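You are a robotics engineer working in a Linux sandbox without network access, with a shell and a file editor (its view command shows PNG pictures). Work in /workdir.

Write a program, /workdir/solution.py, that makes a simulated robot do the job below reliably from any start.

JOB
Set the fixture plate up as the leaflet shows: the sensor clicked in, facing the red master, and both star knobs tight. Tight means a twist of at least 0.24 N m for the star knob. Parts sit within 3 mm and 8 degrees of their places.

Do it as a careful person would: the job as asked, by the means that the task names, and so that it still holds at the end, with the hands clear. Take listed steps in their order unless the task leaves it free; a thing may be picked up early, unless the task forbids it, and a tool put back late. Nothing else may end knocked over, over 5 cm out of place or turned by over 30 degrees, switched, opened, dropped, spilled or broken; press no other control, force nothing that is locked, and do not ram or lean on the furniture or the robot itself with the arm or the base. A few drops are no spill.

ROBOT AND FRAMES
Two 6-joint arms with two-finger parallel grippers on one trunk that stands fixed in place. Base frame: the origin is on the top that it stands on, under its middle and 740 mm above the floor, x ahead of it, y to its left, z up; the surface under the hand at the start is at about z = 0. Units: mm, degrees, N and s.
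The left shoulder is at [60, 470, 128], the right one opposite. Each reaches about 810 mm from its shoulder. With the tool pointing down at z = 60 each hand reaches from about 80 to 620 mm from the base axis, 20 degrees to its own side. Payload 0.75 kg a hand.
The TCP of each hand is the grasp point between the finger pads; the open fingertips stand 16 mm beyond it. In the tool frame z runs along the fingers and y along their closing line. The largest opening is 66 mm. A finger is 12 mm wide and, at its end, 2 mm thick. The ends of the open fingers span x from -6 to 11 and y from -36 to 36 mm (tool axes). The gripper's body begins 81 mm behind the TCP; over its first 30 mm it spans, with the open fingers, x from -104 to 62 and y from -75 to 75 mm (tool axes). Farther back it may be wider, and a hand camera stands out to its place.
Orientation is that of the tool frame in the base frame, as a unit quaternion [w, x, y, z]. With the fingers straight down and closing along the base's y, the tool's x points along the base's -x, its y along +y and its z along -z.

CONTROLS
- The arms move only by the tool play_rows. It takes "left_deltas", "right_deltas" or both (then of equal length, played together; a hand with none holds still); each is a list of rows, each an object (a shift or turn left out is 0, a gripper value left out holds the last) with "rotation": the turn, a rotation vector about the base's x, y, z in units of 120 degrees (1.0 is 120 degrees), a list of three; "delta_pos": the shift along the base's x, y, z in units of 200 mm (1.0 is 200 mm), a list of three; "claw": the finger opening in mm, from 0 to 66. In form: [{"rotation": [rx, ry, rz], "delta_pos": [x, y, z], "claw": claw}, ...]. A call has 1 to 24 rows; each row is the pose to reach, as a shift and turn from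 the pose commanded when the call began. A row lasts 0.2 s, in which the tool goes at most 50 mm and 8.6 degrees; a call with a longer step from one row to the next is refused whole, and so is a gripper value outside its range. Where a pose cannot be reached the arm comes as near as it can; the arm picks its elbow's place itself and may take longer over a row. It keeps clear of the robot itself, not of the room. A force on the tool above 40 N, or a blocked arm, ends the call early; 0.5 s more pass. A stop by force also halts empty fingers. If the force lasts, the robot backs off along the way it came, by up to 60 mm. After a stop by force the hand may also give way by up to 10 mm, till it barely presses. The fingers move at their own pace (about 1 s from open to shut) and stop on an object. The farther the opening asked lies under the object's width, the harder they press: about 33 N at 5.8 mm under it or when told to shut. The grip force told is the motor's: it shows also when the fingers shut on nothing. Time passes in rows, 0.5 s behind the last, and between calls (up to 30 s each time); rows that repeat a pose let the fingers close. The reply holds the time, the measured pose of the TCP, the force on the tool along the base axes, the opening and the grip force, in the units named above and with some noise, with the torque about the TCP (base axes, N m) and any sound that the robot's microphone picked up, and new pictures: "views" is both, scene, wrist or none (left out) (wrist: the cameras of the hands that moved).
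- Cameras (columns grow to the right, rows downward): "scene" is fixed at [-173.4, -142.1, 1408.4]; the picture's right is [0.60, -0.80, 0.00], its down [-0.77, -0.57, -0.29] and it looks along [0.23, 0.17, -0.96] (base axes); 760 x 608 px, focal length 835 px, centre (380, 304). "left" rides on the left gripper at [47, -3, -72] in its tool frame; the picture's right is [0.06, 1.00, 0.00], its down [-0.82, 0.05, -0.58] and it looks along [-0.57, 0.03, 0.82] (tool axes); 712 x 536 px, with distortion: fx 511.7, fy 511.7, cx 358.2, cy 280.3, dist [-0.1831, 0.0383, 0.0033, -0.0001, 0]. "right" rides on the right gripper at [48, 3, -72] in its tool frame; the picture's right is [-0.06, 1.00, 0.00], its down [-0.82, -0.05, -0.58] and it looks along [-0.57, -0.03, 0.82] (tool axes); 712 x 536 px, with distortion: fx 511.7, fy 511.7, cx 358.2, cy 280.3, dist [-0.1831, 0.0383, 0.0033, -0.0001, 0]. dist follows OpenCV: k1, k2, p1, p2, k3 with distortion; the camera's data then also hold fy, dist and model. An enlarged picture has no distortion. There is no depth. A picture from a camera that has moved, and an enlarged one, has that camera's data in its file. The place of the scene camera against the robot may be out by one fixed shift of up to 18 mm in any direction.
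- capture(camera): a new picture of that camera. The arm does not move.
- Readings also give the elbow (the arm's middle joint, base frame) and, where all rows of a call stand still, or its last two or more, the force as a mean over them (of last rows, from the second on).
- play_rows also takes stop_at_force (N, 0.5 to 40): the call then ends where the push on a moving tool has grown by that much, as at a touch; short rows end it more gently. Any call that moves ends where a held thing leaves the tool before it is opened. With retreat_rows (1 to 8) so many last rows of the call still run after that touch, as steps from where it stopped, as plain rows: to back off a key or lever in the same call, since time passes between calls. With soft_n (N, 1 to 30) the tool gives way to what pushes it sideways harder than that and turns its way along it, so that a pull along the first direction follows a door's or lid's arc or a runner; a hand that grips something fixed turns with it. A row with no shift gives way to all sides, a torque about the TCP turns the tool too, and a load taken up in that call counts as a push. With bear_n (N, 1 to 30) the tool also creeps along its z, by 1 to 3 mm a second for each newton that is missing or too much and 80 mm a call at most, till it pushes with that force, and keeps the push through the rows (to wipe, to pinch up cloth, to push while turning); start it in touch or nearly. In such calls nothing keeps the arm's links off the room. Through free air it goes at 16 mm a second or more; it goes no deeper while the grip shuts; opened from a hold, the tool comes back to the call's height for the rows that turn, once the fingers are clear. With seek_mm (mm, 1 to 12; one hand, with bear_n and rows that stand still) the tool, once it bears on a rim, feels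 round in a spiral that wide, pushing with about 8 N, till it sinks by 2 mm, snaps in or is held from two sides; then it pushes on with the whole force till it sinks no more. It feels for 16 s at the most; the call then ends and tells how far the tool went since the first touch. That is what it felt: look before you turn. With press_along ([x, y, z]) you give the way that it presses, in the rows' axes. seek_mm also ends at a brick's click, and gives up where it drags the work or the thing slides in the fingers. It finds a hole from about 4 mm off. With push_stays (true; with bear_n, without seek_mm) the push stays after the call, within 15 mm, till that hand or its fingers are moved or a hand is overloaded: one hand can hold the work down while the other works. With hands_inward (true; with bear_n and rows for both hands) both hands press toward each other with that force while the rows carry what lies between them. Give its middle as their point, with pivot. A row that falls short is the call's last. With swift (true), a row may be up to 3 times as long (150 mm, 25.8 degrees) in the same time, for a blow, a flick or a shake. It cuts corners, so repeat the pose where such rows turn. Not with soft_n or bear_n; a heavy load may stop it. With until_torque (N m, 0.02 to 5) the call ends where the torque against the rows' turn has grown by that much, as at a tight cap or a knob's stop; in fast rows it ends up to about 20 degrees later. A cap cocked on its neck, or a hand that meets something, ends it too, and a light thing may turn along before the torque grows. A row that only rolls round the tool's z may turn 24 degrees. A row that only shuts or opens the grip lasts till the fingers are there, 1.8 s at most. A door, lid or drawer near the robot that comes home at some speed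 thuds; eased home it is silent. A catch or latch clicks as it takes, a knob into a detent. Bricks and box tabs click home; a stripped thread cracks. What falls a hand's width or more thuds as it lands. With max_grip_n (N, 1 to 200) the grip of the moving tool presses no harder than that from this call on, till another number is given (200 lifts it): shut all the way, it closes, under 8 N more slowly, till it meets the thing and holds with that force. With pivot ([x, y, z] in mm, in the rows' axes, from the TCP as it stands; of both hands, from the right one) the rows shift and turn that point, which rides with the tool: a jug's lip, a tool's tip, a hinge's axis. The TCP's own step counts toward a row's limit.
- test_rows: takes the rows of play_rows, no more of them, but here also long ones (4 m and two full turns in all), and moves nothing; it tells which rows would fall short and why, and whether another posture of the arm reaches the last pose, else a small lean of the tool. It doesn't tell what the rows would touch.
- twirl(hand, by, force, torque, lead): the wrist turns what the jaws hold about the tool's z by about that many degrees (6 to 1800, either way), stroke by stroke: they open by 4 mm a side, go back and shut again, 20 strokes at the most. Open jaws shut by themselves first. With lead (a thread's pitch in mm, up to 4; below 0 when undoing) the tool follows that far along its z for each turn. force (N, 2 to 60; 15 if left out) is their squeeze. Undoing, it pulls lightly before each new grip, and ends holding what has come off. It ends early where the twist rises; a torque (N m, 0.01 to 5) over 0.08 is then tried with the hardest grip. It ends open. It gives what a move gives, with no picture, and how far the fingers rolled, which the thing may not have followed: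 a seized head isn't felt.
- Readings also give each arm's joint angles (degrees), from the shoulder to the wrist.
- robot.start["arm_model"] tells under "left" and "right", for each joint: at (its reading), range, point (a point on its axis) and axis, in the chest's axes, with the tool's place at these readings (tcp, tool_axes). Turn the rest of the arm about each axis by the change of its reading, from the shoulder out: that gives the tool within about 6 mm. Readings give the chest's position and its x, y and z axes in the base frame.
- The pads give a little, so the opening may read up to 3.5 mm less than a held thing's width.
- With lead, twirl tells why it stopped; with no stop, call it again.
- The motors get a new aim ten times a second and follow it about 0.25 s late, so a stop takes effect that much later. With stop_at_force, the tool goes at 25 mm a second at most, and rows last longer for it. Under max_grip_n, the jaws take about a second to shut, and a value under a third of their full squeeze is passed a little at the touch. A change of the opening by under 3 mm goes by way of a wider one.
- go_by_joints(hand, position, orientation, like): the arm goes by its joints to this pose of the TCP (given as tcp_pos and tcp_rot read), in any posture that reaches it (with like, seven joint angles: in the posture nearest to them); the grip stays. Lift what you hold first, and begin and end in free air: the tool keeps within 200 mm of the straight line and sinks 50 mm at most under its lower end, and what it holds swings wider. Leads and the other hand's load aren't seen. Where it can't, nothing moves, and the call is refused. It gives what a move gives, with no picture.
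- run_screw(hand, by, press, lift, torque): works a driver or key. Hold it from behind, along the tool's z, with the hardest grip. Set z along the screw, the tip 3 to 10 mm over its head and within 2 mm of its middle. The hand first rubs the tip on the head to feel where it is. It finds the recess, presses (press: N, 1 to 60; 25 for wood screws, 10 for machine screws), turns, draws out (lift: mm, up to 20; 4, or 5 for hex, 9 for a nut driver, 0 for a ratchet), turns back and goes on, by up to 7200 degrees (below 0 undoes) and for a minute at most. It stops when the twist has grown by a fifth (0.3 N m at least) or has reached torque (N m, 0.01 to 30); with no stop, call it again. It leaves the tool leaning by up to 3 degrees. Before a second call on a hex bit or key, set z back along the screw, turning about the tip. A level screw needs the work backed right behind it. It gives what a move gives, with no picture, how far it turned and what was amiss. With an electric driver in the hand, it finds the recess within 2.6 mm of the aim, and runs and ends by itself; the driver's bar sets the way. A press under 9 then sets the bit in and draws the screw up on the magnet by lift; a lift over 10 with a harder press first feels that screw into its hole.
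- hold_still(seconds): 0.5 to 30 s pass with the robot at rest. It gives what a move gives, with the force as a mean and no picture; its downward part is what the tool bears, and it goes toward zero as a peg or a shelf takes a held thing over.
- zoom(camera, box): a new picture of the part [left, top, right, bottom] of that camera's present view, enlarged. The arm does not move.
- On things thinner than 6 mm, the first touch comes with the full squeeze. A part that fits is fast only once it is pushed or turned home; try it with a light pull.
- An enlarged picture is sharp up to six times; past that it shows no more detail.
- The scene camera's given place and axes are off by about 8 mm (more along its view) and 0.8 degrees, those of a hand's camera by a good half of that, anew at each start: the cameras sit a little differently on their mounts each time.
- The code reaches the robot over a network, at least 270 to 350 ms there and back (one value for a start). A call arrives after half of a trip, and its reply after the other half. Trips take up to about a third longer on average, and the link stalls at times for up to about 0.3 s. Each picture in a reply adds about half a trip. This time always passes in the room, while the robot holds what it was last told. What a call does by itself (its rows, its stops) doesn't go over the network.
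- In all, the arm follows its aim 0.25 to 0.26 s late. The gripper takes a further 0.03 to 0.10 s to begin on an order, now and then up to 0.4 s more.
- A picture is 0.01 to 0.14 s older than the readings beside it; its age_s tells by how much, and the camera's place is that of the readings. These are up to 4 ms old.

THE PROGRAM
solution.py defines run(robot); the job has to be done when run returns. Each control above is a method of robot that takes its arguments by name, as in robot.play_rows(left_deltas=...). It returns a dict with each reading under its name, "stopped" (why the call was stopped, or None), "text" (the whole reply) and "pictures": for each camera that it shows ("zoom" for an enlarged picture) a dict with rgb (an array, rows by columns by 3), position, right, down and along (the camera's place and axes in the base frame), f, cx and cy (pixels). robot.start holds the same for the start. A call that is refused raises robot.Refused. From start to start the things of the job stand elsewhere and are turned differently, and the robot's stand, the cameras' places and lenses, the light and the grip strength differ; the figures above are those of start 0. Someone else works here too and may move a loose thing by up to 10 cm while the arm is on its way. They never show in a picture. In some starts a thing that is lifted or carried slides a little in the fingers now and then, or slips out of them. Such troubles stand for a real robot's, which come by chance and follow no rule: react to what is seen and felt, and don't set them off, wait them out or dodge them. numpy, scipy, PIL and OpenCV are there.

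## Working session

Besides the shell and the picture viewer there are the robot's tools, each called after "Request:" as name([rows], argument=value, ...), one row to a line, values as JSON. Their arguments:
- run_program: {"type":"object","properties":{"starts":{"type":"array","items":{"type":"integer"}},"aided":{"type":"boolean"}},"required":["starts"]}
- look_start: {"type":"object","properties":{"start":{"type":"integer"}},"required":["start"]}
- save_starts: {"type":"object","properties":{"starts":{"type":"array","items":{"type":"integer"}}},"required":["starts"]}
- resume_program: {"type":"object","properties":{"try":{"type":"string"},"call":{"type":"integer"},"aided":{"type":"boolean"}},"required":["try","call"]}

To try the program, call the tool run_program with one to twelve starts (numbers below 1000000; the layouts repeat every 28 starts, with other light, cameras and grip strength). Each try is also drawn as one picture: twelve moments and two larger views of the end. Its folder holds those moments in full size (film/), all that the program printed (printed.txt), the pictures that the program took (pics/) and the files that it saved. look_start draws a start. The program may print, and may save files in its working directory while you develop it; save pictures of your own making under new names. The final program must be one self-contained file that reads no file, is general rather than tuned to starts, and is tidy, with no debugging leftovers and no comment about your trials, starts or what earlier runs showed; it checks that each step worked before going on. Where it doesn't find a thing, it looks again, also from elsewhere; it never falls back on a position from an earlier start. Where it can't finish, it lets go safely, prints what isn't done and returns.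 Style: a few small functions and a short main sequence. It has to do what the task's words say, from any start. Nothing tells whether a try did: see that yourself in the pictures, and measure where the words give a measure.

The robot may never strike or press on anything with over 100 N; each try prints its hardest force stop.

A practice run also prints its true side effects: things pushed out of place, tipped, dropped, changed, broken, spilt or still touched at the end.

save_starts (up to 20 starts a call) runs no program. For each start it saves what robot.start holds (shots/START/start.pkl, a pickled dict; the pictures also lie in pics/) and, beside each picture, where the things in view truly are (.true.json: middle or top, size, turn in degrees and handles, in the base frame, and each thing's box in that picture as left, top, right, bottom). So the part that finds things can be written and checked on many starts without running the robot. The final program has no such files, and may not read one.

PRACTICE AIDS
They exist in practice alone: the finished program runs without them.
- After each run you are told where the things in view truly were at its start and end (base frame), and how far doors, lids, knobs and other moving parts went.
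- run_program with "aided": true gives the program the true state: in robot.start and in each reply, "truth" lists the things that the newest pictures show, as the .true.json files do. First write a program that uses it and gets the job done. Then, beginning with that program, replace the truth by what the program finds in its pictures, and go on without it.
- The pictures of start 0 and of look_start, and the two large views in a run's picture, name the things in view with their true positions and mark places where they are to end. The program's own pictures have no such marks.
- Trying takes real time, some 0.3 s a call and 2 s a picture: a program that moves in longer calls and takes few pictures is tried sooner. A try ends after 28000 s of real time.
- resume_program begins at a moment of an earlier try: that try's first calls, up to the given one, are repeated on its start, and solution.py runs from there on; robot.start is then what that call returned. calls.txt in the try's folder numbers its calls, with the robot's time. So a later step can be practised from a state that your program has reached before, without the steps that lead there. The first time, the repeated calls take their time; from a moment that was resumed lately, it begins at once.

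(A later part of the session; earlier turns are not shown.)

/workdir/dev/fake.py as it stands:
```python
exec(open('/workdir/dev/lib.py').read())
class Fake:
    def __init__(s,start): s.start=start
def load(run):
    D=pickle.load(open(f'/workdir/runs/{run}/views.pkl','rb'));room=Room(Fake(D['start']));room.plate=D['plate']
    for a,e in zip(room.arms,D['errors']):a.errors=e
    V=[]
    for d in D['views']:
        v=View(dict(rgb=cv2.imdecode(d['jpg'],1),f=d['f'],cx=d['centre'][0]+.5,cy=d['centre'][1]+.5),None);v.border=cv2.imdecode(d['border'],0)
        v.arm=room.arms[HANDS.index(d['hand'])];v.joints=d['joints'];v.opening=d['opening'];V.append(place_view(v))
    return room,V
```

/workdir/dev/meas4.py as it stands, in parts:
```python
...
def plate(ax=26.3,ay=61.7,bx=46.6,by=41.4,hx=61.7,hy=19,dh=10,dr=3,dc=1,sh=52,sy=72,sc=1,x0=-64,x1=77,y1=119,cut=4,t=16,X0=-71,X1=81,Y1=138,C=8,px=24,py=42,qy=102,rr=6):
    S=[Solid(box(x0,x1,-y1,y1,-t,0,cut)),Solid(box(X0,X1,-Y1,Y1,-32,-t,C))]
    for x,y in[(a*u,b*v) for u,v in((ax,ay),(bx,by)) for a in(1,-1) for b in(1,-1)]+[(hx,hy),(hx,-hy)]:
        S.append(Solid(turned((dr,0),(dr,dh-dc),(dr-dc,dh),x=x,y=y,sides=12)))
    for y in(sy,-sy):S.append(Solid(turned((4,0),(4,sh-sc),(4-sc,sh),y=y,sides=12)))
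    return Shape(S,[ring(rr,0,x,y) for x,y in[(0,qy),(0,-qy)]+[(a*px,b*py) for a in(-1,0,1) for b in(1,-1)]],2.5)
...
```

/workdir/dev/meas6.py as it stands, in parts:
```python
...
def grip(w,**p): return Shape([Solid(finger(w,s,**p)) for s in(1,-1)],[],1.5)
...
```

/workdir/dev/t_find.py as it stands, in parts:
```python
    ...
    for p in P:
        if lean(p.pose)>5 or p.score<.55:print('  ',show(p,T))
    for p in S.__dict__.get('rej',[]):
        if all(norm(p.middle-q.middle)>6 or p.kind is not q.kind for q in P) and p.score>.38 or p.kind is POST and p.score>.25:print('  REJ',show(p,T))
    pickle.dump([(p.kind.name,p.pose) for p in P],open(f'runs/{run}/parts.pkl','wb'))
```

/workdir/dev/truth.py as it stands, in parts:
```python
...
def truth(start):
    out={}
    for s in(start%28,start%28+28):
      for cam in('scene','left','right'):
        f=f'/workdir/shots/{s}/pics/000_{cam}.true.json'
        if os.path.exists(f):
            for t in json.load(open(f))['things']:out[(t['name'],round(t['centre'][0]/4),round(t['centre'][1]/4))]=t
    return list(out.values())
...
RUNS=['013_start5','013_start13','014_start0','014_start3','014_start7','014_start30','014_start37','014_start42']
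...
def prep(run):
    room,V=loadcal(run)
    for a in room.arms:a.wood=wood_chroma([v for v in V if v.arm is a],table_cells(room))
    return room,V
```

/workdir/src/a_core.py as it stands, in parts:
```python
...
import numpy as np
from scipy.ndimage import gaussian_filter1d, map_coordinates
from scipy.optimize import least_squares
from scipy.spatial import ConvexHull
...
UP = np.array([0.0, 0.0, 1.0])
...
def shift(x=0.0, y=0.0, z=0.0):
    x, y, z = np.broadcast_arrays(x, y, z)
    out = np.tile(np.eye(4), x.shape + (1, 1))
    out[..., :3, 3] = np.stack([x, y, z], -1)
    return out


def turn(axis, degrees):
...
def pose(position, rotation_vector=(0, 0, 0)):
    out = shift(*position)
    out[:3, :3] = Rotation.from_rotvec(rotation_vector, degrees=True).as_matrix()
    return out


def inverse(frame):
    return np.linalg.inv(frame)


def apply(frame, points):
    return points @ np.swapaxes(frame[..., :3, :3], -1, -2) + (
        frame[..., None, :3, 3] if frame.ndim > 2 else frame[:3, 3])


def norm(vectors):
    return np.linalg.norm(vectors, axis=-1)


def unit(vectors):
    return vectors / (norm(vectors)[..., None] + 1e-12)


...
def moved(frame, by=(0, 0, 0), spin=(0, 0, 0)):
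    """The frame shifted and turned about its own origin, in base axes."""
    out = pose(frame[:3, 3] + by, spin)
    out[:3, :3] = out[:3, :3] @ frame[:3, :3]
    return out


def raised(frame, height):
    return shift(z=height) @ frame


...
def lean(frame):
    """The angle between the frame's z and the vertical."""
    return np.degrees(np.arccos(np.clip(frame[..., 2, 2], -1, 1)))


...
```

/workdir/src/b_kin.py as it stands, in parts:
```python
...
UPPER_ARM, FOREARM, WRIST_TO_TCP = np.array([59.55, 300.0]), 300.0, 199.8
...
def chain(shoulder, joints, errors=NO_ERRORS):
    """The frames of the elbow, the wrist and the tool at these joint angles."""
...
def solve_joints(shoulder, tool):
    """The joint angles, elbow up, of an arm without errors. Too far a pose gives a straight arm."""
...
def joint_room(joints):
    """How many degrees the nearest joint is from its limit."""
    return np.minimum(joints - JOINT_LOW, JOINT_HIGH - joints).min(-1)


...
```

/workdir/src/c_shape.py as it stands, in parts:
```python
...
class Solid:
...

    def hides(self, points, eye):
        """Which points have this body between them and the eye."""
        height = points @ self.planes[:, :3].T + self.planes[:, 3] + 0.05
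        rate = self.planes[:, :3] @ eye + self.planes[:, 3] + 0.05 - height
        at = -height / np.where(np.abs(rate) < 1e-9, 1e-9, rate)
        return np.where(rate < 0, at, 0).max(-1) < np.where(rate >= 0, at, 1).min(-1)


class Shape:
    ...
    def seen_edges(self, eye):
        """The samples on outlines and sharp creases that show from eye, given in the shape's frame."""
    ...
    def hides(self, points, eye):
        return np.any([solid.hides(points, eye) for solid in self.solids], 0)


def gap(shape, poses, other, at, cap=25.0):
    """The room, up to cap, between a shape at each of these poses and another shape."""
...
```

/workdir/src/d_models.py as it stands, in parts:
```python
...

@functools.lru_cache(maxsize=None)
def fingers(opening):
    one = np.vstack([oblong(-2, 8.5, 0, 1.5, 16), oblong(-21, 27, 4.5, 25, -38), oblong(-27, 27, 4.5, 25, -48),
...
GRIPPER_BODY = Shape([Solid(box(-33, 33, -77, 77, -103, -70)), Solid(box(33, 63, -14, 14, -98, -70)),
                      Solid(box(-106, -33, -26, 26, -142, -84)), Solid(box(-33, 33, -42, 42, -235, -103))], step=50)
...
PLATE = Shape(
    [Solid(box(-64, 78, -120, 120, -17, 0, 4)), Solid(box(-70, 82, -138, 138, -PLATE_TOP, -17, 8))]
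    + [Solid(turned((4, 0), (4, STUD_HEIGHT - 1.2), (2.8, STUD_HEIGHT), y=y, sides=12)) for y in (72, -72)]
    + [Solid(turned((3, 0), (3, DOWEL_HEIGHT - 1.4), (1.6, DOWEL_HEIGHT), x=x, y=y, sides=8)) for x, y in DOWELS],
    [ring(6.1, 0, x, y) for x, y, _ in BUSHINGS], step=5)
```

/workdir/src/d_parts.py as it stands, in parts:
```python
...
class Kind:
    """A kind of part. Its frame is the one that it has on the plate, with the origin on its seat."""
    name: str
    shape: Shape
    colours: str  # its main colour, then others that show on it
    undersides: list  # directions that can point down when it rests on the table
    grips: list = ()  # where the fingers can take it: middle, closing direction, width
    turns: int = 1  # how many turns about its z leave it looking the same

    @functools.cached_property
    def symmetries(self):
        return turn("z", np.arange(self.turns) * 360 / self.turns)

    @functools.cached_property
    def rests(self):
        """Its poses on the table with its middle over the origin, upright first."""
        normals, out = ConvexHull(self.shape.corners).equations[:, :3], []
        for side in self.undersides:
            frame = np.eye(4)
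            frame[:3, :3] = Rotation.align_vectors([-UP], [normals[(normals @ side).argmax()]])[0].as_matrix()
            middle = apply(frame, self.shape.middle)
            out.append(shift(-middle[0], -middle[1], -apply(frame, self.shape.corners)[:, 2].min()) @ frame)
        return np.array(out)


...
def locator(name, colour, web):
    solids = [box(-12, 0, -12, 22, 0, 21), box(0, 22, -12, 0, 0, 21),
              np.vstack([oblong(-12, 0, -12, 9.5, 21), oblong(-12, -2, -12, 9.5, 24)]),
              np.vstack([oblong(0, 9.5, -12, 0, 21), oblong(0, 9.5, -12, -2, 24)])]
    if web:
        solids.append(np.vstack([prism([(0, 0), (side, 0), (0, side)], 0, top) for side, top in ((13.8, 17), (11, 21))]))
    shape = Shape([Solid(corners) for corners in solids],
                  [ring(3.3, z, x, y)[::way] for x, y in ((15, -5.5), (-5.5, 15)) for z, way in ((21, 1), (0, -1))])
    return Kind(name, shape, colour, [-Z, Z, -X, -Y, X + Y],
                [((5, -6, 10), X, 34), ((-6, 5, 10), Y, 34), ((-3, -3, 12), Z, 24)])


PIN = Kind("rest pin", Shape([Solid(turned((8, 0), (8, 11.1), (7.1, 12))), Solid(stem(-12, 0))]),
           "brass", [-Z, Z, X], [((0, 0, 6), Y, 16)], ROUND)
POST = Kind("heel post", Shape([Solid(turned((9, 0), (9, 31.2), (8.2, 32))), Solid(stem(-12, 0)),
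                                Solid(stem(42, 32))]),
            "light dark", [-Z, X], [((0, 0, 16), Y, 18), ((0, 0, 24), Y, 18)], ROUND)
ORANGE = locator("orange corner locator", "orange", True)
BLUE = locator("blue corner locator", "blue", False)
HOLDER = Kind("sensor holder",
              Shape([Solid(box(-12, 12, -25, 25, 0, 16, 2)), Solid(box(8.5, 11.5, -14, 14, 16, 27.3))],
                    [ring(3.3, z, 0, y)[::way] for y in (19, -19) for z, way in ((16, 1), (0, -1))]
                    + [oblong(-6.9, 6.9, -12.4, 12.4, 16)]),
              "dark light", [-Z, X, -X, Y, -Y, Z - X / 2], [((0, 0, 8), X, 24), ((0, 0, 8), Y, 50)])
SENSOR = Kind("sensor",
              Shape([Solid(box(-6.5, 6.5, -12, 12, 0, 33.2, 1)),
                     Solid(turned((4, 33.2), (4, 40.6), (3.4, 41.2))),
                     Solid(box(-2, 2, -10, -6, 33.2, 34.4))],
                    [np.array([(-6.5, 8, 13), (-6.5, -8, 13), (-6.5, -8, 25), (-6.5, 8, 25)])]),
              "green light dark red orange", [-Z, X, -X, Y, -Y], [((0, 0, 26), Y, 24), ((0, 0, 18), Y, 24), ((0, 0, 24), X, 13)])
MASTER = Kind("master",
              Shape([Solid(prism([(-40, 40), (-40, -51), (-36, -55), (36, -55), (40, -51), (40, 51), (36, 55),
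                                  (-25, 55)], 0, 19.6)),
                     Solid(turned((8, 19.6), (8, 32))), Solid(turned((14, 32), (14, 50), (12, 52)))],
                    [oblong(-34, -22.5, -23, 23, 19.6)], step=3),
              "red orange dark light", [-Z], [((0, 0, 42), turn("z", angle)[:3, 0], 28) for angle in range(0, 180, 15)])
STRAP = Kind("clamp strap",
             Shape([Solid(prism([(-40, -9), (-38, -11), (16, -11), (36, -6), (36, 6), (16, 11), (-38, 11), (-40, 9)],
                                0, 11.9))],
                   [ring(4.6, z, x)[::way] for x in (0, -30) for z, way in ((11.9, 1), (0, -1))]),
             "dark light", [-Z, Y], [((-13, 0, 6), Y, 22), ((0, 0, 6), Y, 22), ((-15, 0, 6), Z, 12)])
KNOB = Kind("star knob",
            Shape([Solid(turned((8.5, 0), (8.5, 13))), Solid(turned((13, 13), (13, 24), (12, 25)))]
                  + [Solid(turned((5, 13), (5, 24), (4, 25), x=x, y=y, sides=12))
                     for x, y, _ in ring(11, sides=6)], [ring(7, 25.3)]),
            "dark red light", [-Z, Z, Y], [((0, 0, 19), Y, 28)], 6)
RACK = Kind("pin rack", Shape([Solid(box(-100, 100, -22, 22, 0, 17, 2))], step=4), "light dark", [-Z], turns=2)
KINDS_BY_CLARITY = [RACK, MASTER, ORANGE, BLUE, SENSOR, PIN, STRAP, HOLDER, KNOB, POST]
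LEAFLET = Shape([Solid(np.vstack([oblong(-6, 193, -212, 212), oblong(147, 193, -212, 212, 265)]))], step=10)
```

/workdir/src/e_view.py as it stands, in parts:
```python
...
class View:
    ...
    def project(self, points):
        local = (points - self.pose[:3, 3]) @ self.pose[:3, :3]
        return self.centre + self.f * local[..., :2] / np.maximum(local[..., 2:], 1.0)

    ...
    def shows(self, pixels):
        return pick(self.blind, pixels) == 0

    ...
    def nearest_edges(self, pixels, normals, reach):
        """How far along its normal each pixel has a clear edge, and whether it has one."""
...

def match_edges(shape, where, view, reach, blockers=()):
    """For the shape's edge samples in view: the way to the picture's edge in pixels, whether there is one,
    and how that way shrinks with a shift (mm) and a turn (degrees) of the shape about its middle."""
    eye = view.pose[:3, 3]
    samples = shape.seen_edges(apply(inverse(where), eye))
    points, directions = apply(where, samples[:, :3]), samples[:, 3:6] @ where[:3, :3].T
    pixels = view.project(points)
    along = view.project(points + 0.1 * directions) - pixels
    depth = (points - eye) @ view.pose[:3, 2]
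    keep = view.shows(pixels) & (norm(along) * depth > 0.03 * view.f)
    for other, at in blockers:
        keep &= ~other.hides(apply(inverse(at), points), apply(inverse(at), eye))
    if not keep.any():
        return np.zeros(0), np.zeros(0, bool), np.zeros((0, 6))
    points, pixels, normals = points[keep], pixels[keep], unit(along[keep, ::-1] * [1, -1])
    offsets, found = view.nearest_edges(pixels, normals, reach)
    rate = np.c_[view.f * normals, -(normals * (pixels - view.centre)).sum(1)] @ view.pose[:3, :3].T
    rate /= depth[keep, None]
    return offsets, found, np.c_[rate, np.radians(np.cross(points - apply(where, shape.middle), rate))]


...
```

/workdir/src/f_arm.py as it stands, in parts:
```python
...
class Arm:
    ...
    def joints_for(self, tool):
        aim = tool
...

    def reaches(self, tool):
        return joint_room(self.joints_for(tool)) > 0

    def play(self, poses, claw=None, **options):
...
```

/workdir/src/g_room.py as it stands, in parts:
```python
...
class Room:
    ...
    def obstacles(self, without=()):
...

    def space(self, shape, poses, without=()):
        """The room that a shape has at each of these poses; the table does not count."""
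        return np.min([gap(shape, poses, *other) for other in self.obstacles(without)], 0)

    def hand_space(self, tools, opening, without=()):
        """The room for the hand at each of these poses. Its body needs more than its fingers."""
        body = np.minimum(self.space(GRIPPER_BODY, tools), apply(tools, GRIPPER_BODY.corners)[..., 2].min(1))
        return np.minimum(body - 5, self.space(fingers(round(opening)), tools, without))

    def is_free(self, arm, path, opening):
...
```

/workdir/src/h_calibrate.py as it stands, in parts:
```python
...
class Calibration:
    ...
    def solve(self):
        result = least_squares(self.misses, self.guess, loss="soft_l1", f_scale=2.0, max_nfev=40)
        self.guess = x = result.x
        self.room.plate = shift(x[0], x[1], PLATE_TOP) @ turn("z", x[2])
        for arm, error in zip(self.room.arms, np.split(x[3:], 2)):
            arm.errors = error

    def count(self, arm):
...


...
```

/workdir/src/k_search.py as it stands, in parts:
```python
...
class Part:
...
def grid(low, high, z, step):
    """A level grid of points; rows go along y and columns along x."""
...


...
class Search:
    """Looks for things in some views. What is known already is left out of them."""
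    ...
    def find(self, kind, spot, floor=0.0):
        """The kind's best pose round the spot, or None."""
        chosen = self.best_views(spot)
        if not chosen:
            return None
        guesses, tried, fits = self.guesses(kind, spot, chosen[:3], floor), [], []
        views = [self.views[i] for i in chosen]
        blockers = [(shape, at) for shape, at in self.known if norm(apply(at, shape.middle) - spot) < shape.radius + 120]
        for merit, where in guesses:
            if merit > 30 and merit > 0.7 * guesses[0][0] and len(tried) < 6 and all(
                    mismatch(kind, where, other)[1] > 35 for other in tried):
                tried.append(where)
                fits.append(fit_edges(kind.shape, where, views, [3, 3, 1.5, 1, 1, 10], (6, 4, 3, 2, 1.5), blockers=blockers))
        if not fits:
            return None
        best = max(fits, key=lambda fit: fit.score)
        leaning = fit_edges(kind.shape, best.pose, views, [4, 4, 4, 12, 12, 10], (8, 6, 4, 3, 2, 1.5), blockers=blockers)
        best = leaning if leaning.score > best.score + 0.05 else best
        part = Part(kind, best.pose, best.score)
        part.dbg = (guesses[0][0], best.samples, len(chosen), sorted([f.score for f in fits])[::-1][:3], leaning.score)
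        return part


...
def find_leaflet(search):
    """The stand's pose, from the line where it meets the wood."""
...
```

```bash
cd /workdir && python3 - <<'E'
s=open('src/e_view.py').read()
a=s.index('def match_edges')
s=s[:a]+'''def match_edges(shape, where, view, reach, blockers, slip):
    """For the shape's edge samples in view: the way to the picture's edge in pixels, whether there is one, and
    how that way shrinks with a shift (mm) and a turn (degrees) of the shape and with a slip of the picture."""
    eye = view.pose[:3, 3]
    samples = shape.seen_edges(apply(inverse(where), eye))
    points, directions = apply(where, samples[:, :3]), samples[:, 3:6] @ where[:3, :3].T
    pixels = view.project(points)
    along = view.project(points + 0.1 * directions) - pixels
    depth = (points - eye) @ view.pose[:3, 2]
    keep = view.shows(pixels) & (norm(along) * depth > 0.03 * view.f)
    for other, at in blockers:
        keep &= ~other.hides(apply(inverse(at), points), apply(inverse(at), eye))
    if not keep.any():
        return np.zeros(0), np.zeros(0, bool), np.zeros((0, 6)), np.zeros((0, 2))
    points, pixels, normals = points[keep], pixels[keep], unit(along[keep, ::-1] * [1, -1])
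    offsets, found = view.nearest_edges(pixels + slip, normals, reach)
    rate = np.c_[view.f * normals, -(normals * (pixels - view.centre)).sum(1)] @ view.pose[:3, :3].T
    rate /= depth[keep, None]
    return offsets, found, np.c_[rate, np.radians(np.cross(points - apply(where, shape.middle), rate))], normals


@dataclass
class Fit:
    pose: np.ndarray
    score: float
    samples: int


def fit_edges(shape, start, views, spread, reaches=(8, 5, 3, 2, 1.5, 1.5), axes=np.eye(3), blockers=(), slack=0.0):
    """The pose at which the shape's edges lie best on those of the pictures.

    spread tells how far it may lie from start: three shifts and three turns along the given axes.
    slack tells by how many pixels each picture may be out.
    The score is the share of the shape's edges that the pictures bear out."""
    both = np.kron(np.eye(2), axes)
    slack = np.repeat(np.broadcast_to(slack, len(views)), 2) + 1e-3
    prior = block_diag(both @ np.diag(1 / np.square(spread, dtype=float)) @ both.T, np.diag(slack ** -2))
    centred, change = start @ shift(*shape.middle), np.zeros(len(prior))
    for reach in reaches:
        where = moved(centred, change[:3], change[3:6]) @ shift(*-shape.middle)
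        offsets, found, rates, normals = zip(*(match_edges(shape, where, view, reach, blockers, slip)
                                               for view, slip in zip(views, change[6:].reshape(-1, 2))))
        offsets, found = np.concatenate(offsets), np.concatenate(found)
        rates, step = np.c_[np.vstack(rates), block_diag(*normals)], np.zeros(len(prior))
        for _ in range(4):
            weights = found / (1 + ((offsets - rates @ step) / (0.25 * reach)) ** 2) / (0.7 * reach) ** 2
            step = np.linalg.solve(rates.T @ (rates * weights[:, None]) + prior,
                                   rates.T @ (weights * offsets) - prior @ change)
        change = change + step
    score = (found * np.exp(-0.5 * (offsets - rates @ step) ** 2 / 0.7 ** 2)).sum() / (len(found) + 10)
    return Fit(moved(centred, change[:3], change[3:6]) @ shift(*-shape.middle), score, len(found))
'''
open('src/e_view.py','w').write(s)
s=open('src/a_core.py').read()
s=s.replace('from scipy.ndimage import gaussian_filter1d, map_coordinates\n','from scipy.linalg import block_diag\n')
open('src/a_core.py','w').write(s)
s=open('src/k_search.py').read()
s=s.replace('blockers=blockers)','blockers=blockers, slack=0.5)')
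open('src/k_search.py','w').write(s)
s=open('src/h_calibrate.py').read()
s=s.replace('''least_squares(self.misses, self.guess, loss="soft_l1", f_scale=2.0, max_nfev=40)''','''least_squares(self.misses, self.guess, loss="soft_l1", f_scale=1.5, max_nfev=40)''')
open('src/h_calibrate.py','w').write(s)
s=open('src/c_shape.py').read()
s=s.replace('''    def hides(self, points, eye):
        return np.any([solid.hides(points, eye) for solid in self.solids], 0)''','''    def hides(self, points, eye):
        hidden, rays = np.zeros(len(points), bool), unit(points - eye)
        for solid in self.solids:
            near = norm(np.cross(rays, solid.middle - eye)) < solid.radius
            if near.any():
                hidden[near] |= solid.hides(points[near], eye)
        return hidden''')
open('src/c_shape.py','w').write(s)
s=open('dev/t_find.py').read()
s=s.replace('p.score<.55','p.score<.5').replace('p.score>.38 or p.kind is POST and p.score>.25','p.score>.4')
open('dev/t_find.py','w').write(s)
E
export OMP_NUM_THREADS=1 OPENBLAS_NUM_THREADS=1; (python3 dev/t_find.py 0 2 4 6 > tmp/a.txt 2>&1 & python3 dev/t_find.py 1 3 5 7 > tmp/b.txt 2>&1; wait); cat tmp/a.txt tmp/b.txt | cut -c1-220
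```

```text
013_start5 17 39.82149291038513
 rack:0.66 aster:0.76 cator:0.66 cator:0.67 cator:0.73 cator:0.64 ensor:0.73 t pin:0.69 t pin:0.77 t pin:0.73 strap:0.86 strap:0.84 older:0.79  knob:0.70  knob:0.70  post:0.70  post:0.51
   heel post  [222.  75.   8.] lean 104 sc 0.51 d[ 0.  4. -5.] yaw-5 tilt 71 | 279 n675 v5 [0.36 0.28 0.27] 0.51
014_start0 17 35.94775891304016
 rack:0.52 aster:0.79 cator:0.65 cator:0.63 cator:0.68 cator:0.59 ensor:0.58 t pin:0.64 t pin:0.68 t pin:0.52 strap:0.81 strap:0.80 older:0.70  knob:0.67  knob:0.67  post:0.61  post:0.49
   heel post  [161. 333.  27.] lean 0 sc 0.49 d[17.  1. -0.] yaw4 tilt 0 | 241 n878 v5 [0.49 0.14 0.11] 0.50
014_start7 17 31.99926471710205
 rack:0.55 aster:0.71 cator:0.62 cator:0.64 cator:0.66 cator:0.69 ensor:0.67 t pin:0.75 t pin:0.68 t pin:0.71 strap:0.76 strap:0.77 older:0.69  knob:0.62  knob:0.67  post:0.57  post:0.64
   rest pin   [266. 192.  12.] lean 179 sc 0.75 d[-2.  5. -0.] yaw-2 tilt 180 | 272 n511 v5 [0.75 0.38 0.33] 0.75
014_start37 17 32.81452012062073
 rack:0.55 aster:0.76 cator:0.65 cator:0.66 cator:0.64 cator:0.63 ensor:0.67 t pin:0.74 t pin:0.71 t pin:0.63 strap:0.91 strap:0.80 older:0.84  knob:0.62  knob:0.65  post:0.59  post:0.55
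013_start13 17 30.363844394683838
 rack:0.85 aster:0.76 cator:0.68 cator:0.66 cator:0.67 cator:0.72 ensor:0.62 t pin:0.62 t pin:0.66 t pin:0.70 strap:0.78 strap:0.81 older:0.76  knob:0.64  knob:0.63  post:0.57  post:0.64
   sensor     [147. -70.   7.] lean 93 sc 0.62 d[-2. -3. -0.] yaw6 tilt 90 | 616 n911 v5 [0.62 0.61 0.46] 0.63
   heel post  [195. -55.   9.] lean 90 sc 0.57 d[-2. -3. -0.] yaw-3 tilt 90 | 509 n864 v5 [0.57 0.55] 0.56
014_start3 17 37.54032063484192
 rack:0.53 aster:0.78 cator:0.68 cator:0.53 cator:0.67 cator:0.66 ensor:0.69 t pin:0.64 t pin:0.69 t pin:0.67 strap:0.84 strap:0.79 older:0.79  knob:0.65  knob:0.71  post:0.57  post:0.67
   blue corne [464.  16.   9.] lean 179 sc 0.53 d[ 5. 11. -3.] yaw91 tilt 0 | 1174 n1063 v5 [0.53 0.53 0.18] 0.53
   heel post  [242. 217.  11.] lean 100 sc 0.57 d[ 0.  6. -1.] yaw-3 tilt 78 | 423 n752 v5 [0.51 0.45 0.21] 0.57
014_start30 17 30.445152044296265
 rack:0.76 aster:0.81 cator:0.64 cator:0.72 cator:0.69 cator:0.71 ensor:0.70 t pin:0.55 t pin:0.63 t pin:0.64 strap:0.77 strap:0.76 older:0.69  knob:0.65  knob:0.63  post:0.66  post:0.71
014_start42 17 28.603758811950684
 rack:0.80 aster:0.79 cator:0.64 cator:0.69 cator:0.71 cator:0.71 ensor:0.72 t pin:0.74 t pin:0.71 t pin:0.73 strap:0.84 strap:0.81 older:0.76  knob:0.66  knob:0.70  post:0.68  post:0.68
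   rest pin   [394. 298.  12.] lean 180 sc 0.73 d[ 2. -1. -0.] yaw-6 tilt 180 | 220 n491 v5 [0.73 0.34 0.32] 0.73
```

```bash
cd /workdir && cat > src/m_plan.py <<'E'


# ---------------------------------------------------------------- planning moves

STAND_OFF = 55  # how far short of its grip the hand stops to look
SPARE = 9  # how much wider than a part the fingers open beside it


@dataclass
class Move:
    """One arm takes a part, which lies at start, with the tool at hold in the part's frame, and brings it to end."""
    cost: float
    arm: Arm
    part: Part
    start: np.ndarray
    end: np.ndarray
    hold: np.ndarray
    width: float
    final: bool


@functools.lru_cache(maxsize=None)
def holds(kind):
    """The tool's possible poses in the part's frame, the part's width between the fingers, and a cost for each."""
    rows = []
    for (middle, closing, width, cost), side in itertools.product(kind.grips, (1, -1)):
        across = side * np.array(closing)
        along = X if abs(across[2]) > 0.5 else -Z
        frame = shift(*middle)
        frame[:3, :3] = np.array([np.cross(across, along), across, along]).T
        rows += [(frame @ turn("y", angle) @ shift(-PAD_MIDDLE, 0, -depth), width, cost + (depth / 9) ** 2)
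                 for angle in np.arange(0, 360, 7.5) for depth in (2, 5, 8, 11)]
    poses, widths, costs = map(np.array, zip(*rows))
    clear = gap(GRIPPER_BODY, poses, kind.shape, np.eye(4)) > 5
    for width in set(widths):
        own = widths == width
        clear[own] &= gap(fingers(width + 6), poses[own], kind.shape, np.eye(4)) > 0.8
    return poses[clear], widths[clear], costs[clear]


def posture_costs(arm, tools):
    """How awkward each of these poses is for the arm; infinite where it cannot work there."""
    joints = arm.joints_for(tools)
    room = np.minimum(joint_room(joints), joint_room(arm.joints_for(tools @ shift(z=-STAND_OFF))) + 2)
    room = np.minimum(room, joint_room(arm.joints_for(raised(tools, 40))) + 2)
    elbow, wrist, _ = (frame[:, :2, 3] for frame in chain(arm.shoulder, joints))
    from_trunk = np.min([norm(wrist + share * (elbow - wrist)) for share in np.linspace(0, 1, 8)], 0)
    slant = 180 - lean(tools @ arm.mount)
    costs = ((180 - lean(tools)) / 25) ** 2 + (np.maximum(slant - 35, 0) / 25) ** 2 + np.maximum(14 - room, 0) / 4
    return np.where((room > 3) & (from_trunk > 85), costs, np.inf)


def grip_costs(room, arm, part, wheres):
    """For each of these poses of the part and each of its holds: how hard it is to have the hand there."""
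    poses, widths, _ = holds(part.kind)
    tools = wheres[:, None] @ poses
    costs = np.where((tools[..., 2, 2] < -0.6) & (np.abs(tools[..., 2, 1]) < 0.3), 30 * np.abs(tools[..., 2, 1]), np.inf)
    for width in set(widths):
        hand = fingers(width + SPARE)
        chosen = np.isfinite(costs) & (widths == width)
        some = tools[chosen]
        over_table = (some[:, 2, :3] @ hand.corners.T).min(1) + some[:, 2, 3]
        cost = np.where(over_table > 0.5, np.maximum(3 - over_table, 0), np.inf)
        if np.isfinite(cost).any():
            cost[np.isfinite(cost)] += posture_costs(arm, some[np.isfinite(cost)])
        if np.isfinite(cost).any():
            space = room.hand_space(some[np.isfinite(cost)], width + SPARE, [part], 8)
            cost[np.isfinite(cost)] += np.where(space > 0.3, np.maximum(4 - space, 0) ** 2 / 3, np.inf)
        costs[chosen] += cost
    return costs


def free_spots(room, part, count=4):
    """Clear places on the table, well apart, where the part can be put down for a new grip."""
    cells = grid((70, -330), (470, 330), 0, 10).reshape(-1, 3)
    space = np.full(len(cells), 70.0)
    for shape, at in room.obstacles([part]):
        for solid, z in itertools.product(shape.solids, (3, 18, 40)):
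            space = np.minimum(space, solid.distance(apply(inverse(at), cells + z * UP)))
    space -= part.kind.shape.radius
    reach = np.array([norm(cells[:, :2] - arm.shoulder[:2]) for arm in room.arms])
    spots = []
    for distance in (reach.max(0), reach.max(0), *np.abs(reach - 380) + 380):
        merit = np.where(space > 8, np.minimum(space, 35) - 0.25 * np.maximum(distance - 450, 0), -np.inf)
        if np.isfinite(merit.max()):
            spots.append(cells[merit.argmax()])
            space[norm(cells - spots[-1]) < 60] = 0
    return spots[:count]


def rests_at(kind, spots):
    return [shift(*spot) @ turn("z", yaw) @ rest for spot in spots for rest in kind.rests
            for yaw in np.arange(0, 360 / (kind.turns if abs(rest[2, 2]) > 0.99 else 1), 15 if kind.turns == 1 else 30)]


def plan_move(room, part, goals, stops=()):
    """The first move on the best way that brings the part to one of the goals, by way of two stops at most."""
    kind, (poses, widths, hold_costs) = part.kind, holds(part.kind)
    wheres = np.array([part.pose, *goals, *stops])[:, None] @ kind.symmetries
    table = np.array([grip_costs(room, arm, part, wheres.reshape(-1, 4, 4)) for arm in room.arms])
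    table = table.reshape(2, len(wheres), kind.turns, -1)
    costs, is_goal = table.min(2) + hold_costs / 2, np.arange(len(wheres)) <= len(goals)
    is_goal[0] = False
    if kind is KNOB:
        costs[:, is_goal] += np.where(poses[:, 2, 2] < -0.999, 0, np.inf)
    to_go = np.where(is_goal, 0.0, np.inf)
    for _ in range(2):
        onward = (costs + (costs + to_go[:, None]).min(1, keepdims=True)).min((0, 2))
        to_go = np.where(is_goal, 0, onward + STOP_COST)
    to_go[0] = np.inf
    total = costs[:, :1] + costs + to_go[:, None]
    hand, end, hold = np.unravel_index(total.argmin(), total.shape)
    start, stop = (wheres[i, table[hand, i, :, hold].argmin()] for i in (0, end))
    return Move(total.min(), room.arms[hand], part, start, stop, poses[hold], widths[hold], is_goal[end])


STOP_COST = 6


def best_move(room, parts, goals):
    """The best move that brings one of the parts to one of the goals, or nearer to that; else None."""
    move = min((plan_move(room, part, goals) for part in parts), key=lambda move: move.cost)
    if move.cost > STOP_COST + 3:
        for part in [move.part] if np.isfinite(move.cost) else parts:
            move = min(move, plan_move(room, part, goals, rests_at(part.kind, free_spots(room, part))),
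                       key=lambda move: move.cost)
    return move if np.isfinite(move.cost) else None
E
python3 - <<'E'
s=open('src/g_room.py').read()
s=s.replace('''    def space(self, shape, poses, without=()):
        """The room that a shape has at each of these poses; the table does not count."""
        return np.min([gap(shape, poses, *other) for other in self.obstacles(without)], 0)

    def hand_space(self, tools, opening, without=()):
        """The room for the hand at each of these poses. Its body needs more than its fingers."""
        body = np.minimum(self.space(GRIPPER_BODY, tools), apply(tools, GRIPPER_BODY.corners)[..., 2].min(1))
        return np.minimum(body - 5, self.space(fingers(round(opening)), tools, without))
''','''    def space(self, shape, poses, without=(), cap=25.0):
        """The room, up to cap, that a shape has at each of these poses; the table does not count."""
        return np.min([gap(shape, poses, *other, cap) for other in self.obstacles(without)], 0)

    def hand_space(self, tools, opening, without=(), cap=20.0):
        """The room for the hand at each of these poses. Its body needs more than its fingers."""
        body = np.minimum(self.space(GRIPPER_BODY, tools, without, cap + 5),
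                          apply(tools, GRIPPER_BODY.corners)[..., 2].min(1))
        return np.minimum(body - 5, self.space(fingers(round(opening)), tools, without, cap))
''')
open('src/g_room.py','w').write(s)
s=open('src/d_models.py').read()
s=s.replace('''@functools.lru_cache(maxsize=None)
def fingers''','''PAD_MIDDLE = 2.5  # along the tool's x


@functools.lru_cache(maxsize=None)
def fingers''')
open('src/d_models.py','w').write(s)
s=open('src/d_parts.py').read()
s=s.replace('middle, closing direction, width','middle, closing direction, width, cost')
s=s.replace('[((5, -6, 10), X, 34), ((-6, 5, 10), Y, 34), ((-3, -3, 12), Z, 24)]','[((5, -6, 11), X, 34, 0), ((-6, 5, 11), Y, 34, 0), ((-4, -4, 12), Z, 24, 1),\n                 ((-6, 13, 12), X, 12, 4), ((13, -6, 12), Y, 12, 4)][:3 if web else 5]')
s=s.replace('[((0, 0, 6), Y, 16)]','[((0, 0, 6), Y, 16, 0), ((0, 0, 9), Y, 16, 1)]')
s=s.replace('[((0, 0, 16), Y, 18), ((0, 0, 24), Y, 18)]','[((0, 0, 18), Y, 18, 0), ((0, 0, 26), Y, 18, 1), ((0, 0, 8), Y, 18, 1)]')
s=s.replace('[((0, 0, 8), X, 24), ((0, 0, 8), Y, 50)]','[((0, 0, 9), X, 24, 0), ((0, 0, 9), Y, 50, 0.5)]')
s=s.replace('[((0, 0, 26), Y, 24), ((0, 0, 18), Y, 24), ((0, 0, 24), X, 13)]','[((0, 0, 26), Y, 24, 0), ((0, 0, 18), Y, 24, 0), ((0, 0, 28), X, 13, 1)]')
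s=s.replace('turn("z", angle)[:3, 0], 28)','turn("z", angle)[:3, 0], 28, 0)')
s=s.replace('[((-13, 0, 6), Y, 22), ((0, 0, 6), Y, 22), ((-15, 0, 6), Z, 12)]','[((-6, 0, 6), Y, 22, 0), ((-25, 0, 6), Y, 22, 1), ((8, 0, 6), Y, 22, 1), ((-15, 0, 6), Z, 12, 1)]')
s=s.replace('[((0, 0, 19), Y, 28)]','[((0, 0, 19), Y, 28, 0)]')
s+='''
SENSOR_SEAT = 4.0
# The leaflet's steps: what goes where on the plate.
STEPS = [
    [(PIN, shift(x, y)) for x, y in ((24, 42), (-24, 42), (0, -42))],
    [(ORANGE, shift(-41.5, 56.5) @ turn("z", 270))]
    + [(BLUE, shift(41.5 * x, 56.5 * y) @ turn("z", yaw)) for x, y, yaw in ((-1, -1, 0), (1, -1, 90), (1, 1, 180))],
    [(HOLDER, shift(62))],
    [(SENSOR, shift(62, 0, SENSOR_SEAT))],
    [(POST, shift(0, y)) for y in (102, -102)],
    [(MASTER, shift(z=12))],
    [(STRAP, shift(0, 72 * side, 32) @ turn("z", -90 * side)) for side in (1, -1)],
    [(KNOB, shift(0, y, 44)) for y in (72, -72)],
]
'''
open('src/d_parts.py','w').write(s)
E
cat > dev/t_plan.py <<'E'
exec(open('dev/truth.py').read())
NAME={k.name:k for k in KINDS_BY_CLARITY}
for run in [RUNS[int(i)] for i in sys.argv[1:]]:
    room,V=prep(run);P=[Part(NAME[n],T) for n,T in pickle.load(open(f'runs/{run}/parts.pkl','rb'))]
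    room.fixed=[(PLATE,room.plate),(LEAFLET,find_leaflet(Search(V,[]))),(RACK.shape,P[0].pose)];room.parts=P[1:];loose=P[1:];t=time.time();out=[]
    for step in STEPS:
        todo=[(k,room.plate@s) for k,s in step]
        for n in range(12):
            if not todo:break
            kind=todo[0][0];m=best_move(room,[p for p in loose if p.kind is kind],[g for k,g in todo if k is kind])
            if m is None:out.append(kind.name[:6]+' NONE');todo.pop(0);continue
            out.append(f"{kind.name.split()[-1][:4]}{m.arm.hand[0].upper()}{m.cost:.0f}({180-lean(m.start@m.hold):.0f},{180-lean(m.end@m.hold):.0f})"+('' if m.final else f'>{m.end[0,3]:.0f},{m.end[1,3]:.0f}'))
            m.part.pose=m.end
            if m.final:loose.remove(m.part);todo=[(k,g) for k,g in todo if norm(g[:3,3]-m.end[:3,3])>1]
    print(run,room.plate[:2,3].round(),round(time.time()-t),' '.join(out))
E
export OMP_NUM_THREADS=1 OPENBLAS_NUM_THREADS=1; (python3 dev/t_plan.py 0 2 4 6 > tmp/a.txt 2>&1 & python3 dev/t_plan.py 1 3 5 7 > tmp/b.txt 2>&1; wait); cat tmp/a.txt tmp/b.txt | cut -c1-620
```

```text
Still running in the background as job /tmp/bash_jobs.1000/7a17560f8a10 (pid 3786).
```

```bash
cd /workdir && cat tmp/a.txt tmp/b.txt | cut -c1-620; free -m | head -2; ps aux | grep t_plan | head -3 | cut -c1-150; kill -- -$(cat /tmp/bash_jobs.1000/7a17560f8a10/pid)
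```

```text
               total        used        free      shared  buff/cache   available
Mem:            3987        1105        2834          13         267        2881
agent     3926  0.0  0.0   4320  2652 ?        S    20:16   0:00 grep t_plan
```

```bash
cd /workdir && cat > src/m_plan.py <<'E'


# ---------------------------------------------------------------- planning moves

STAND_OFF = 55  # how far short of its grip the hand stops to look
SPARE = 9  # how much wider than a part the fingers open beside it
STOP_COST = 6  # for putting a part down to grip it anew


@dataclass
class Move:
    """An arm takes a part from start to end, with its tool at hold in the part's frame."""
    cost: float
    arm: Arm
    part: Part
    start: np.ndarray
    end: np.ndarray
    hold: np.ndarray
    width: float
    final: bool


@functools.lru_cache(maxsize=None)
def holds(kind):
    """The tool's possible poses in the part's frame, the part's width between the fingers, and a cost for each."""
    rows = []
    for (middle, closing, width, cost), side in itertools.product(kind.grips, (1, -1) if kind.turns % 2 else (1,)):
        across = side * np.array(closing)
        along = X if abs(across[2]) > 0.5 else -Z
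        frame = shift(*middle)
        frame[:3, :3] = np.array([np.cross(across, along), across, along]).T
        rows += [(frame @ turn("y", angle) @ shift(-PAD_MIDDLE, 0, -depth), width, cost + (depth / 9) ** 2)
                 for angle in np.arange(0, 360, 7.5) for depth in (2, 5, 8, 11)]
    poses, widths, costs = map(np.array, zip(*rows))
    clear = gap(GRIPPER_BODY, poses, kind.shape, np.eye(4), 6) > 5
    for width in set(widths):
        own = widths == width
        clear[own] &= gap(fingers(width + 6), poses[own], kind.shape, np.eye(4), 1) > 0.8
    return poses[clear], widths[clear], costs[clear]


def posture_costs(arm, tools):
    """How awkward each of these poses is for the arm and its camera; infinite where it cannot work there."""
    room = np.min([joint_room(arm.rough_joints(poses)) + extra for poses, extra in (
        (tools, 0), (tools @ shift(z=-STAND_OFF), 2), (raised(tools, 40), 2))], 0)
    forearm = tools[:, :2, 3] - WRIST_TO_TCP * tools[:, :2, 2] - arm.shoulder[:2]
    share = np.clip(forearm @ -arm.shoulder[:2] / norm(forearm) ** 2, 0, 1)
    from_trunk = norm(arm.shoulder[:2] + share[:, None] * forearm)
    slant = 180 - lean(tools @ arm.mount)
    costs = ((180 - lean(tools)) / 25) ** 2 + (np.maximum(slant - 35, 0) / 25) ** 2 + np.maximum(14 - room, 0) / 4
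    return np.where((room > 3) & (from_trunk > 85), costs, np.inf)


def grip_costs(room, kind, wheres):
    """For each arm, pose of the part and hold: how hard it is to have the hand there, if nothing is in the way."""
    poses, _, hold_costs = holds(kind)
    up = np.einsum("wi,hij->whj", wheres[:, 2], poses)
    where, hold = np.nonzero((up[..., 2] < -0.6) & (np.abs(up[..., 1]) < 0.3))
    tools = wheres[where] @ poses[hold]
    tips = fingers(0).corners[fingers(0).corners[:, 2] > 0]
    over_table = (tools[:, 2, :3] @ tips.T).min(1) + tools[:, 2, 3] - 18 * np.abs(tools[:, 2, 1])
    common = np.where(over_table > 0.5, np.maximum(3 - over_table, 0), np.inf) + 30 * np.abs(tools[:, 2, 1])
    costs = np.full((len(room.arms), *up.shape[:2]), np.inf)
    costs[:, where, hold] = [common + hold_costs[hold] / 2 + posture_costs(arm, tools) for arm in room.arms]
    return costs


def crowding_costs(room, part, tools, widths):
    """What the things round these poses of the hand add to their costs."""
    space = np.zeros(len(tools))
    for width in set(widths):
        space[widths == width] = room.hand_space(tools[widths == width], width + SPARE, [part], 4)
    return np.where(space > 0.3, (4 - space) ** 2 / 3, np.inf)


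def free_spots(room, part):
    """Clear places on the table where the part can be put down: two for both arms, and one near each."""
    cells = grid((70, -330), (470, 330), 0, 10).reshape(-1, 3)
    space = np.full(len(cells), 100.0)
    for shape, at in room.obstacles([part]):
        for solid, z in itertools.product(shape.solids, (3, 18, 40)):
            space = np.minimum(space, solid.distance(apply(inverse(at), cells + z * UP)))
    space -= part.kind.shape.radius
    reach = np.array([norm(cells[:, :2] - arm.shoulder[:2]) for arm in room.arms])
    spots = []
    for distance in (reach.max(0), reach.max(0), *np.abs(reach - 380) + 380):
        merit = np.where(space > 8, np.minimum(space, 35) - 0.25 * np.maximum(distance - 450, 0), -np.inf)
        if np.isfinite(merit.max()):
            spots.append(cells[merit.argmax()])
            space[norm(cells - spots[-1]) < 60] = 0
    return spots


def rests_at(kind, spots):
    return [shift(*spot) @ turn("z", yaw) @ rest for spot in spots for rest in kind.rests
            for yaw in np.arange(0, 360 / (kind.turns if abs(rest[2, 2]) > 0.99 else 1), 22.5)]


def cheapest(costs, at_ends, between):
    """The cost of getting from each pose to an end, with two stops at most. costs is by arm, pose and hold."""
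    to_go = at_ends
    for _ in range(2):
        onward = (costs + (costs + to_go[:, None]).min(1, keepdims=True)).min((0, 2))
        to_go = np.where(between, onward + STOP_COST, at_ends)
    return to_go[:, None]


def plan_move(room, parts, goals, stops=()):
    """The first move on the best way that brings one of these like parts to one of the goals, or None.

    The hand's room is checked only for those grips that lie on the best ways so far."""
    kind, (poses, widths, _) = parts[0].kind, holds(parts[0].kind)
    wheres = np.array([*(part.pose for part in parts), *goals, *stops])[:, None] @ kind.symmetries
    role = np.repeat(["start", "goal", "stop"], [len(parts), len(goals), len(stops)])
    table = grip_costs(room, kind, wheres.reshape(-1, 4, 4)).reshape(2, len(wheres), kind.turns, -1)
    if kind is KNOB:
        table[:, role == "goal"] += np.where(poses[:, 2, 2] < -0.999, 0, np.inf)
    unchecked = np.ones(table.shape[1:], bool)
    while True:
        costs = table.min(2)
        so_far, to_go = (cheapest(costs, np.where(role == end, 0, np.inf), role == "stop") for end in ("start", "goal"))
        rest = np.minimum(so_far + (costs + to_go).min(1, keepdims=True), to_go + (costs + so_far).min(1, keepdims=True))
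        through = (table + (rest - STOP_COST * (role == "stop")[:, None] * 0)[:, :, None]).min(0)
        if not np.isfinite(through.min()):
            return None
        if np.where(unchecked, through, np.inf).min() > through.min() + 1e-6:
            break
        best = np.argpartition(np.where(unchecked, through, np.inf).ravel(), 60)[:60]
        where, symmetry, hold = np.unravel_index(best[unchecked.ravel()[best]], unchecked.shape)
        owners = np.where(where < len(parts), where, -1)
        for owner in set(owners):
            w, s, h = (index[owners == owner] for index in (where, symmetry, hold))
            table[:, w, s, h] += crowding_costs(room, parts[owner] if owner >= 0 or len(parts) == 1 else None,
                                                wheres[w, s] @ poses[h], widths[h])
        unchecked[where, symmetry, hold] = False
    total = costs[:, :len(parts), None] + (costs + to_go)[:, None]
    hand, start, end, hold = np.unravel_index(total.argmin(), total.shape)
    return Move(total.min(), room.arms[hand], parts[start],
                *(wheres[i, table[hand, i, :, hold].argmin()] for i in (start, end)),
                poses[hold], widths[hold], role[end] == "goal")


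def best_move(room, parts, goals):
    """The best move that brings one of the parts to one of the goals, or to a stop on the way; else None."""
    moves = [plan_move(room, parts, goals)]
    if not moves[0] or moves[0].cost > STOP_COST + 3:
        moves += [plan_move(room, [part], goals, rests_at(part.kind, free_spots(room, part))) for part in parts]
    return min(filter(None, moves), key=lambda move: move.cost, default=None)
E
python3 - <<'E'
s=open('src/m_plan.py').read()
s=s.replace('''(table + (rest - STOP_COST * (role == "stop")[:, None] * 0)[:, :, None]).min(0)''','''(table + rest[:, :, None]).min(0)''')
open('src/m_plan.py','w').write(s)
s=open('src/f_arm.py').read()
s=s.replace('''    def reaches(self, tool):
        return joint_room(self.joints_for(tool)) > 0
''','''    def rough_joints(self, tool):
        return solve_joints(self.shoulder + self.errors[12:15], tool) - self.errors[:6]
''')
open('src/f_arm.py','w').write(s)
s=open('dev/t_plan.py').read()
s=s.replace("' '.join(out))","' '.join(out),flush=True)")
open('dev/t_plan.py','w').write(s)
E
export OMP_NUM_THREADS=1 OPENBLAS_NUM_THREADS=1; timeout 250 python3 -m cProfile -s tottime dev/t_plan.py 2 | head -14 | cut -c1-620
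```

```text
014_start0 [307.  -4.] 13 pinR3(1,0) pinL3(0,0) pinL3(0,0) locaL2(1,0) locaL1(1,0) locaL2(8,8) locaR2(7,8) holdL3(8,8) sensL2(8,8) postR0(0,0) postL1(8,8) mastR0(0,0) straR4(0,0) straL9(1,0) knobR0(0,0) knobR6(0,0)>110,-0 knobL0(0,0)
         3479459 function calls (3463271 primitive calls) in 19.793 seconds

   Ordered by: internal time

   ncalls  tottime  percall  cumtime  percall filename:lineno(function)
    67923    3.748    0.000    6.339    0.000 c_shape.py:55(distance)
   153706    3.086    0.000    3.086    0.000 {method 'reduce' of 'numpy.ufunc' objects}
    81834    1.769    0.000    2.017    0.000 a_core.py:52(apply)
       45    1.183    0.026    2.110    0.047 j_colours.py:23(colour_map)
       90    0.932    0.010    0.932    0.010 {imdecode}
    13840    0.735    0.000   10.153    0.001 c_shape.py:106(gap)
       90    0.545    0.006    0.545    0.006 j_colours.py:8(chroma)
    16458    0.324    0.000    0.589    0.000 _linalg.py:557(inv)
```

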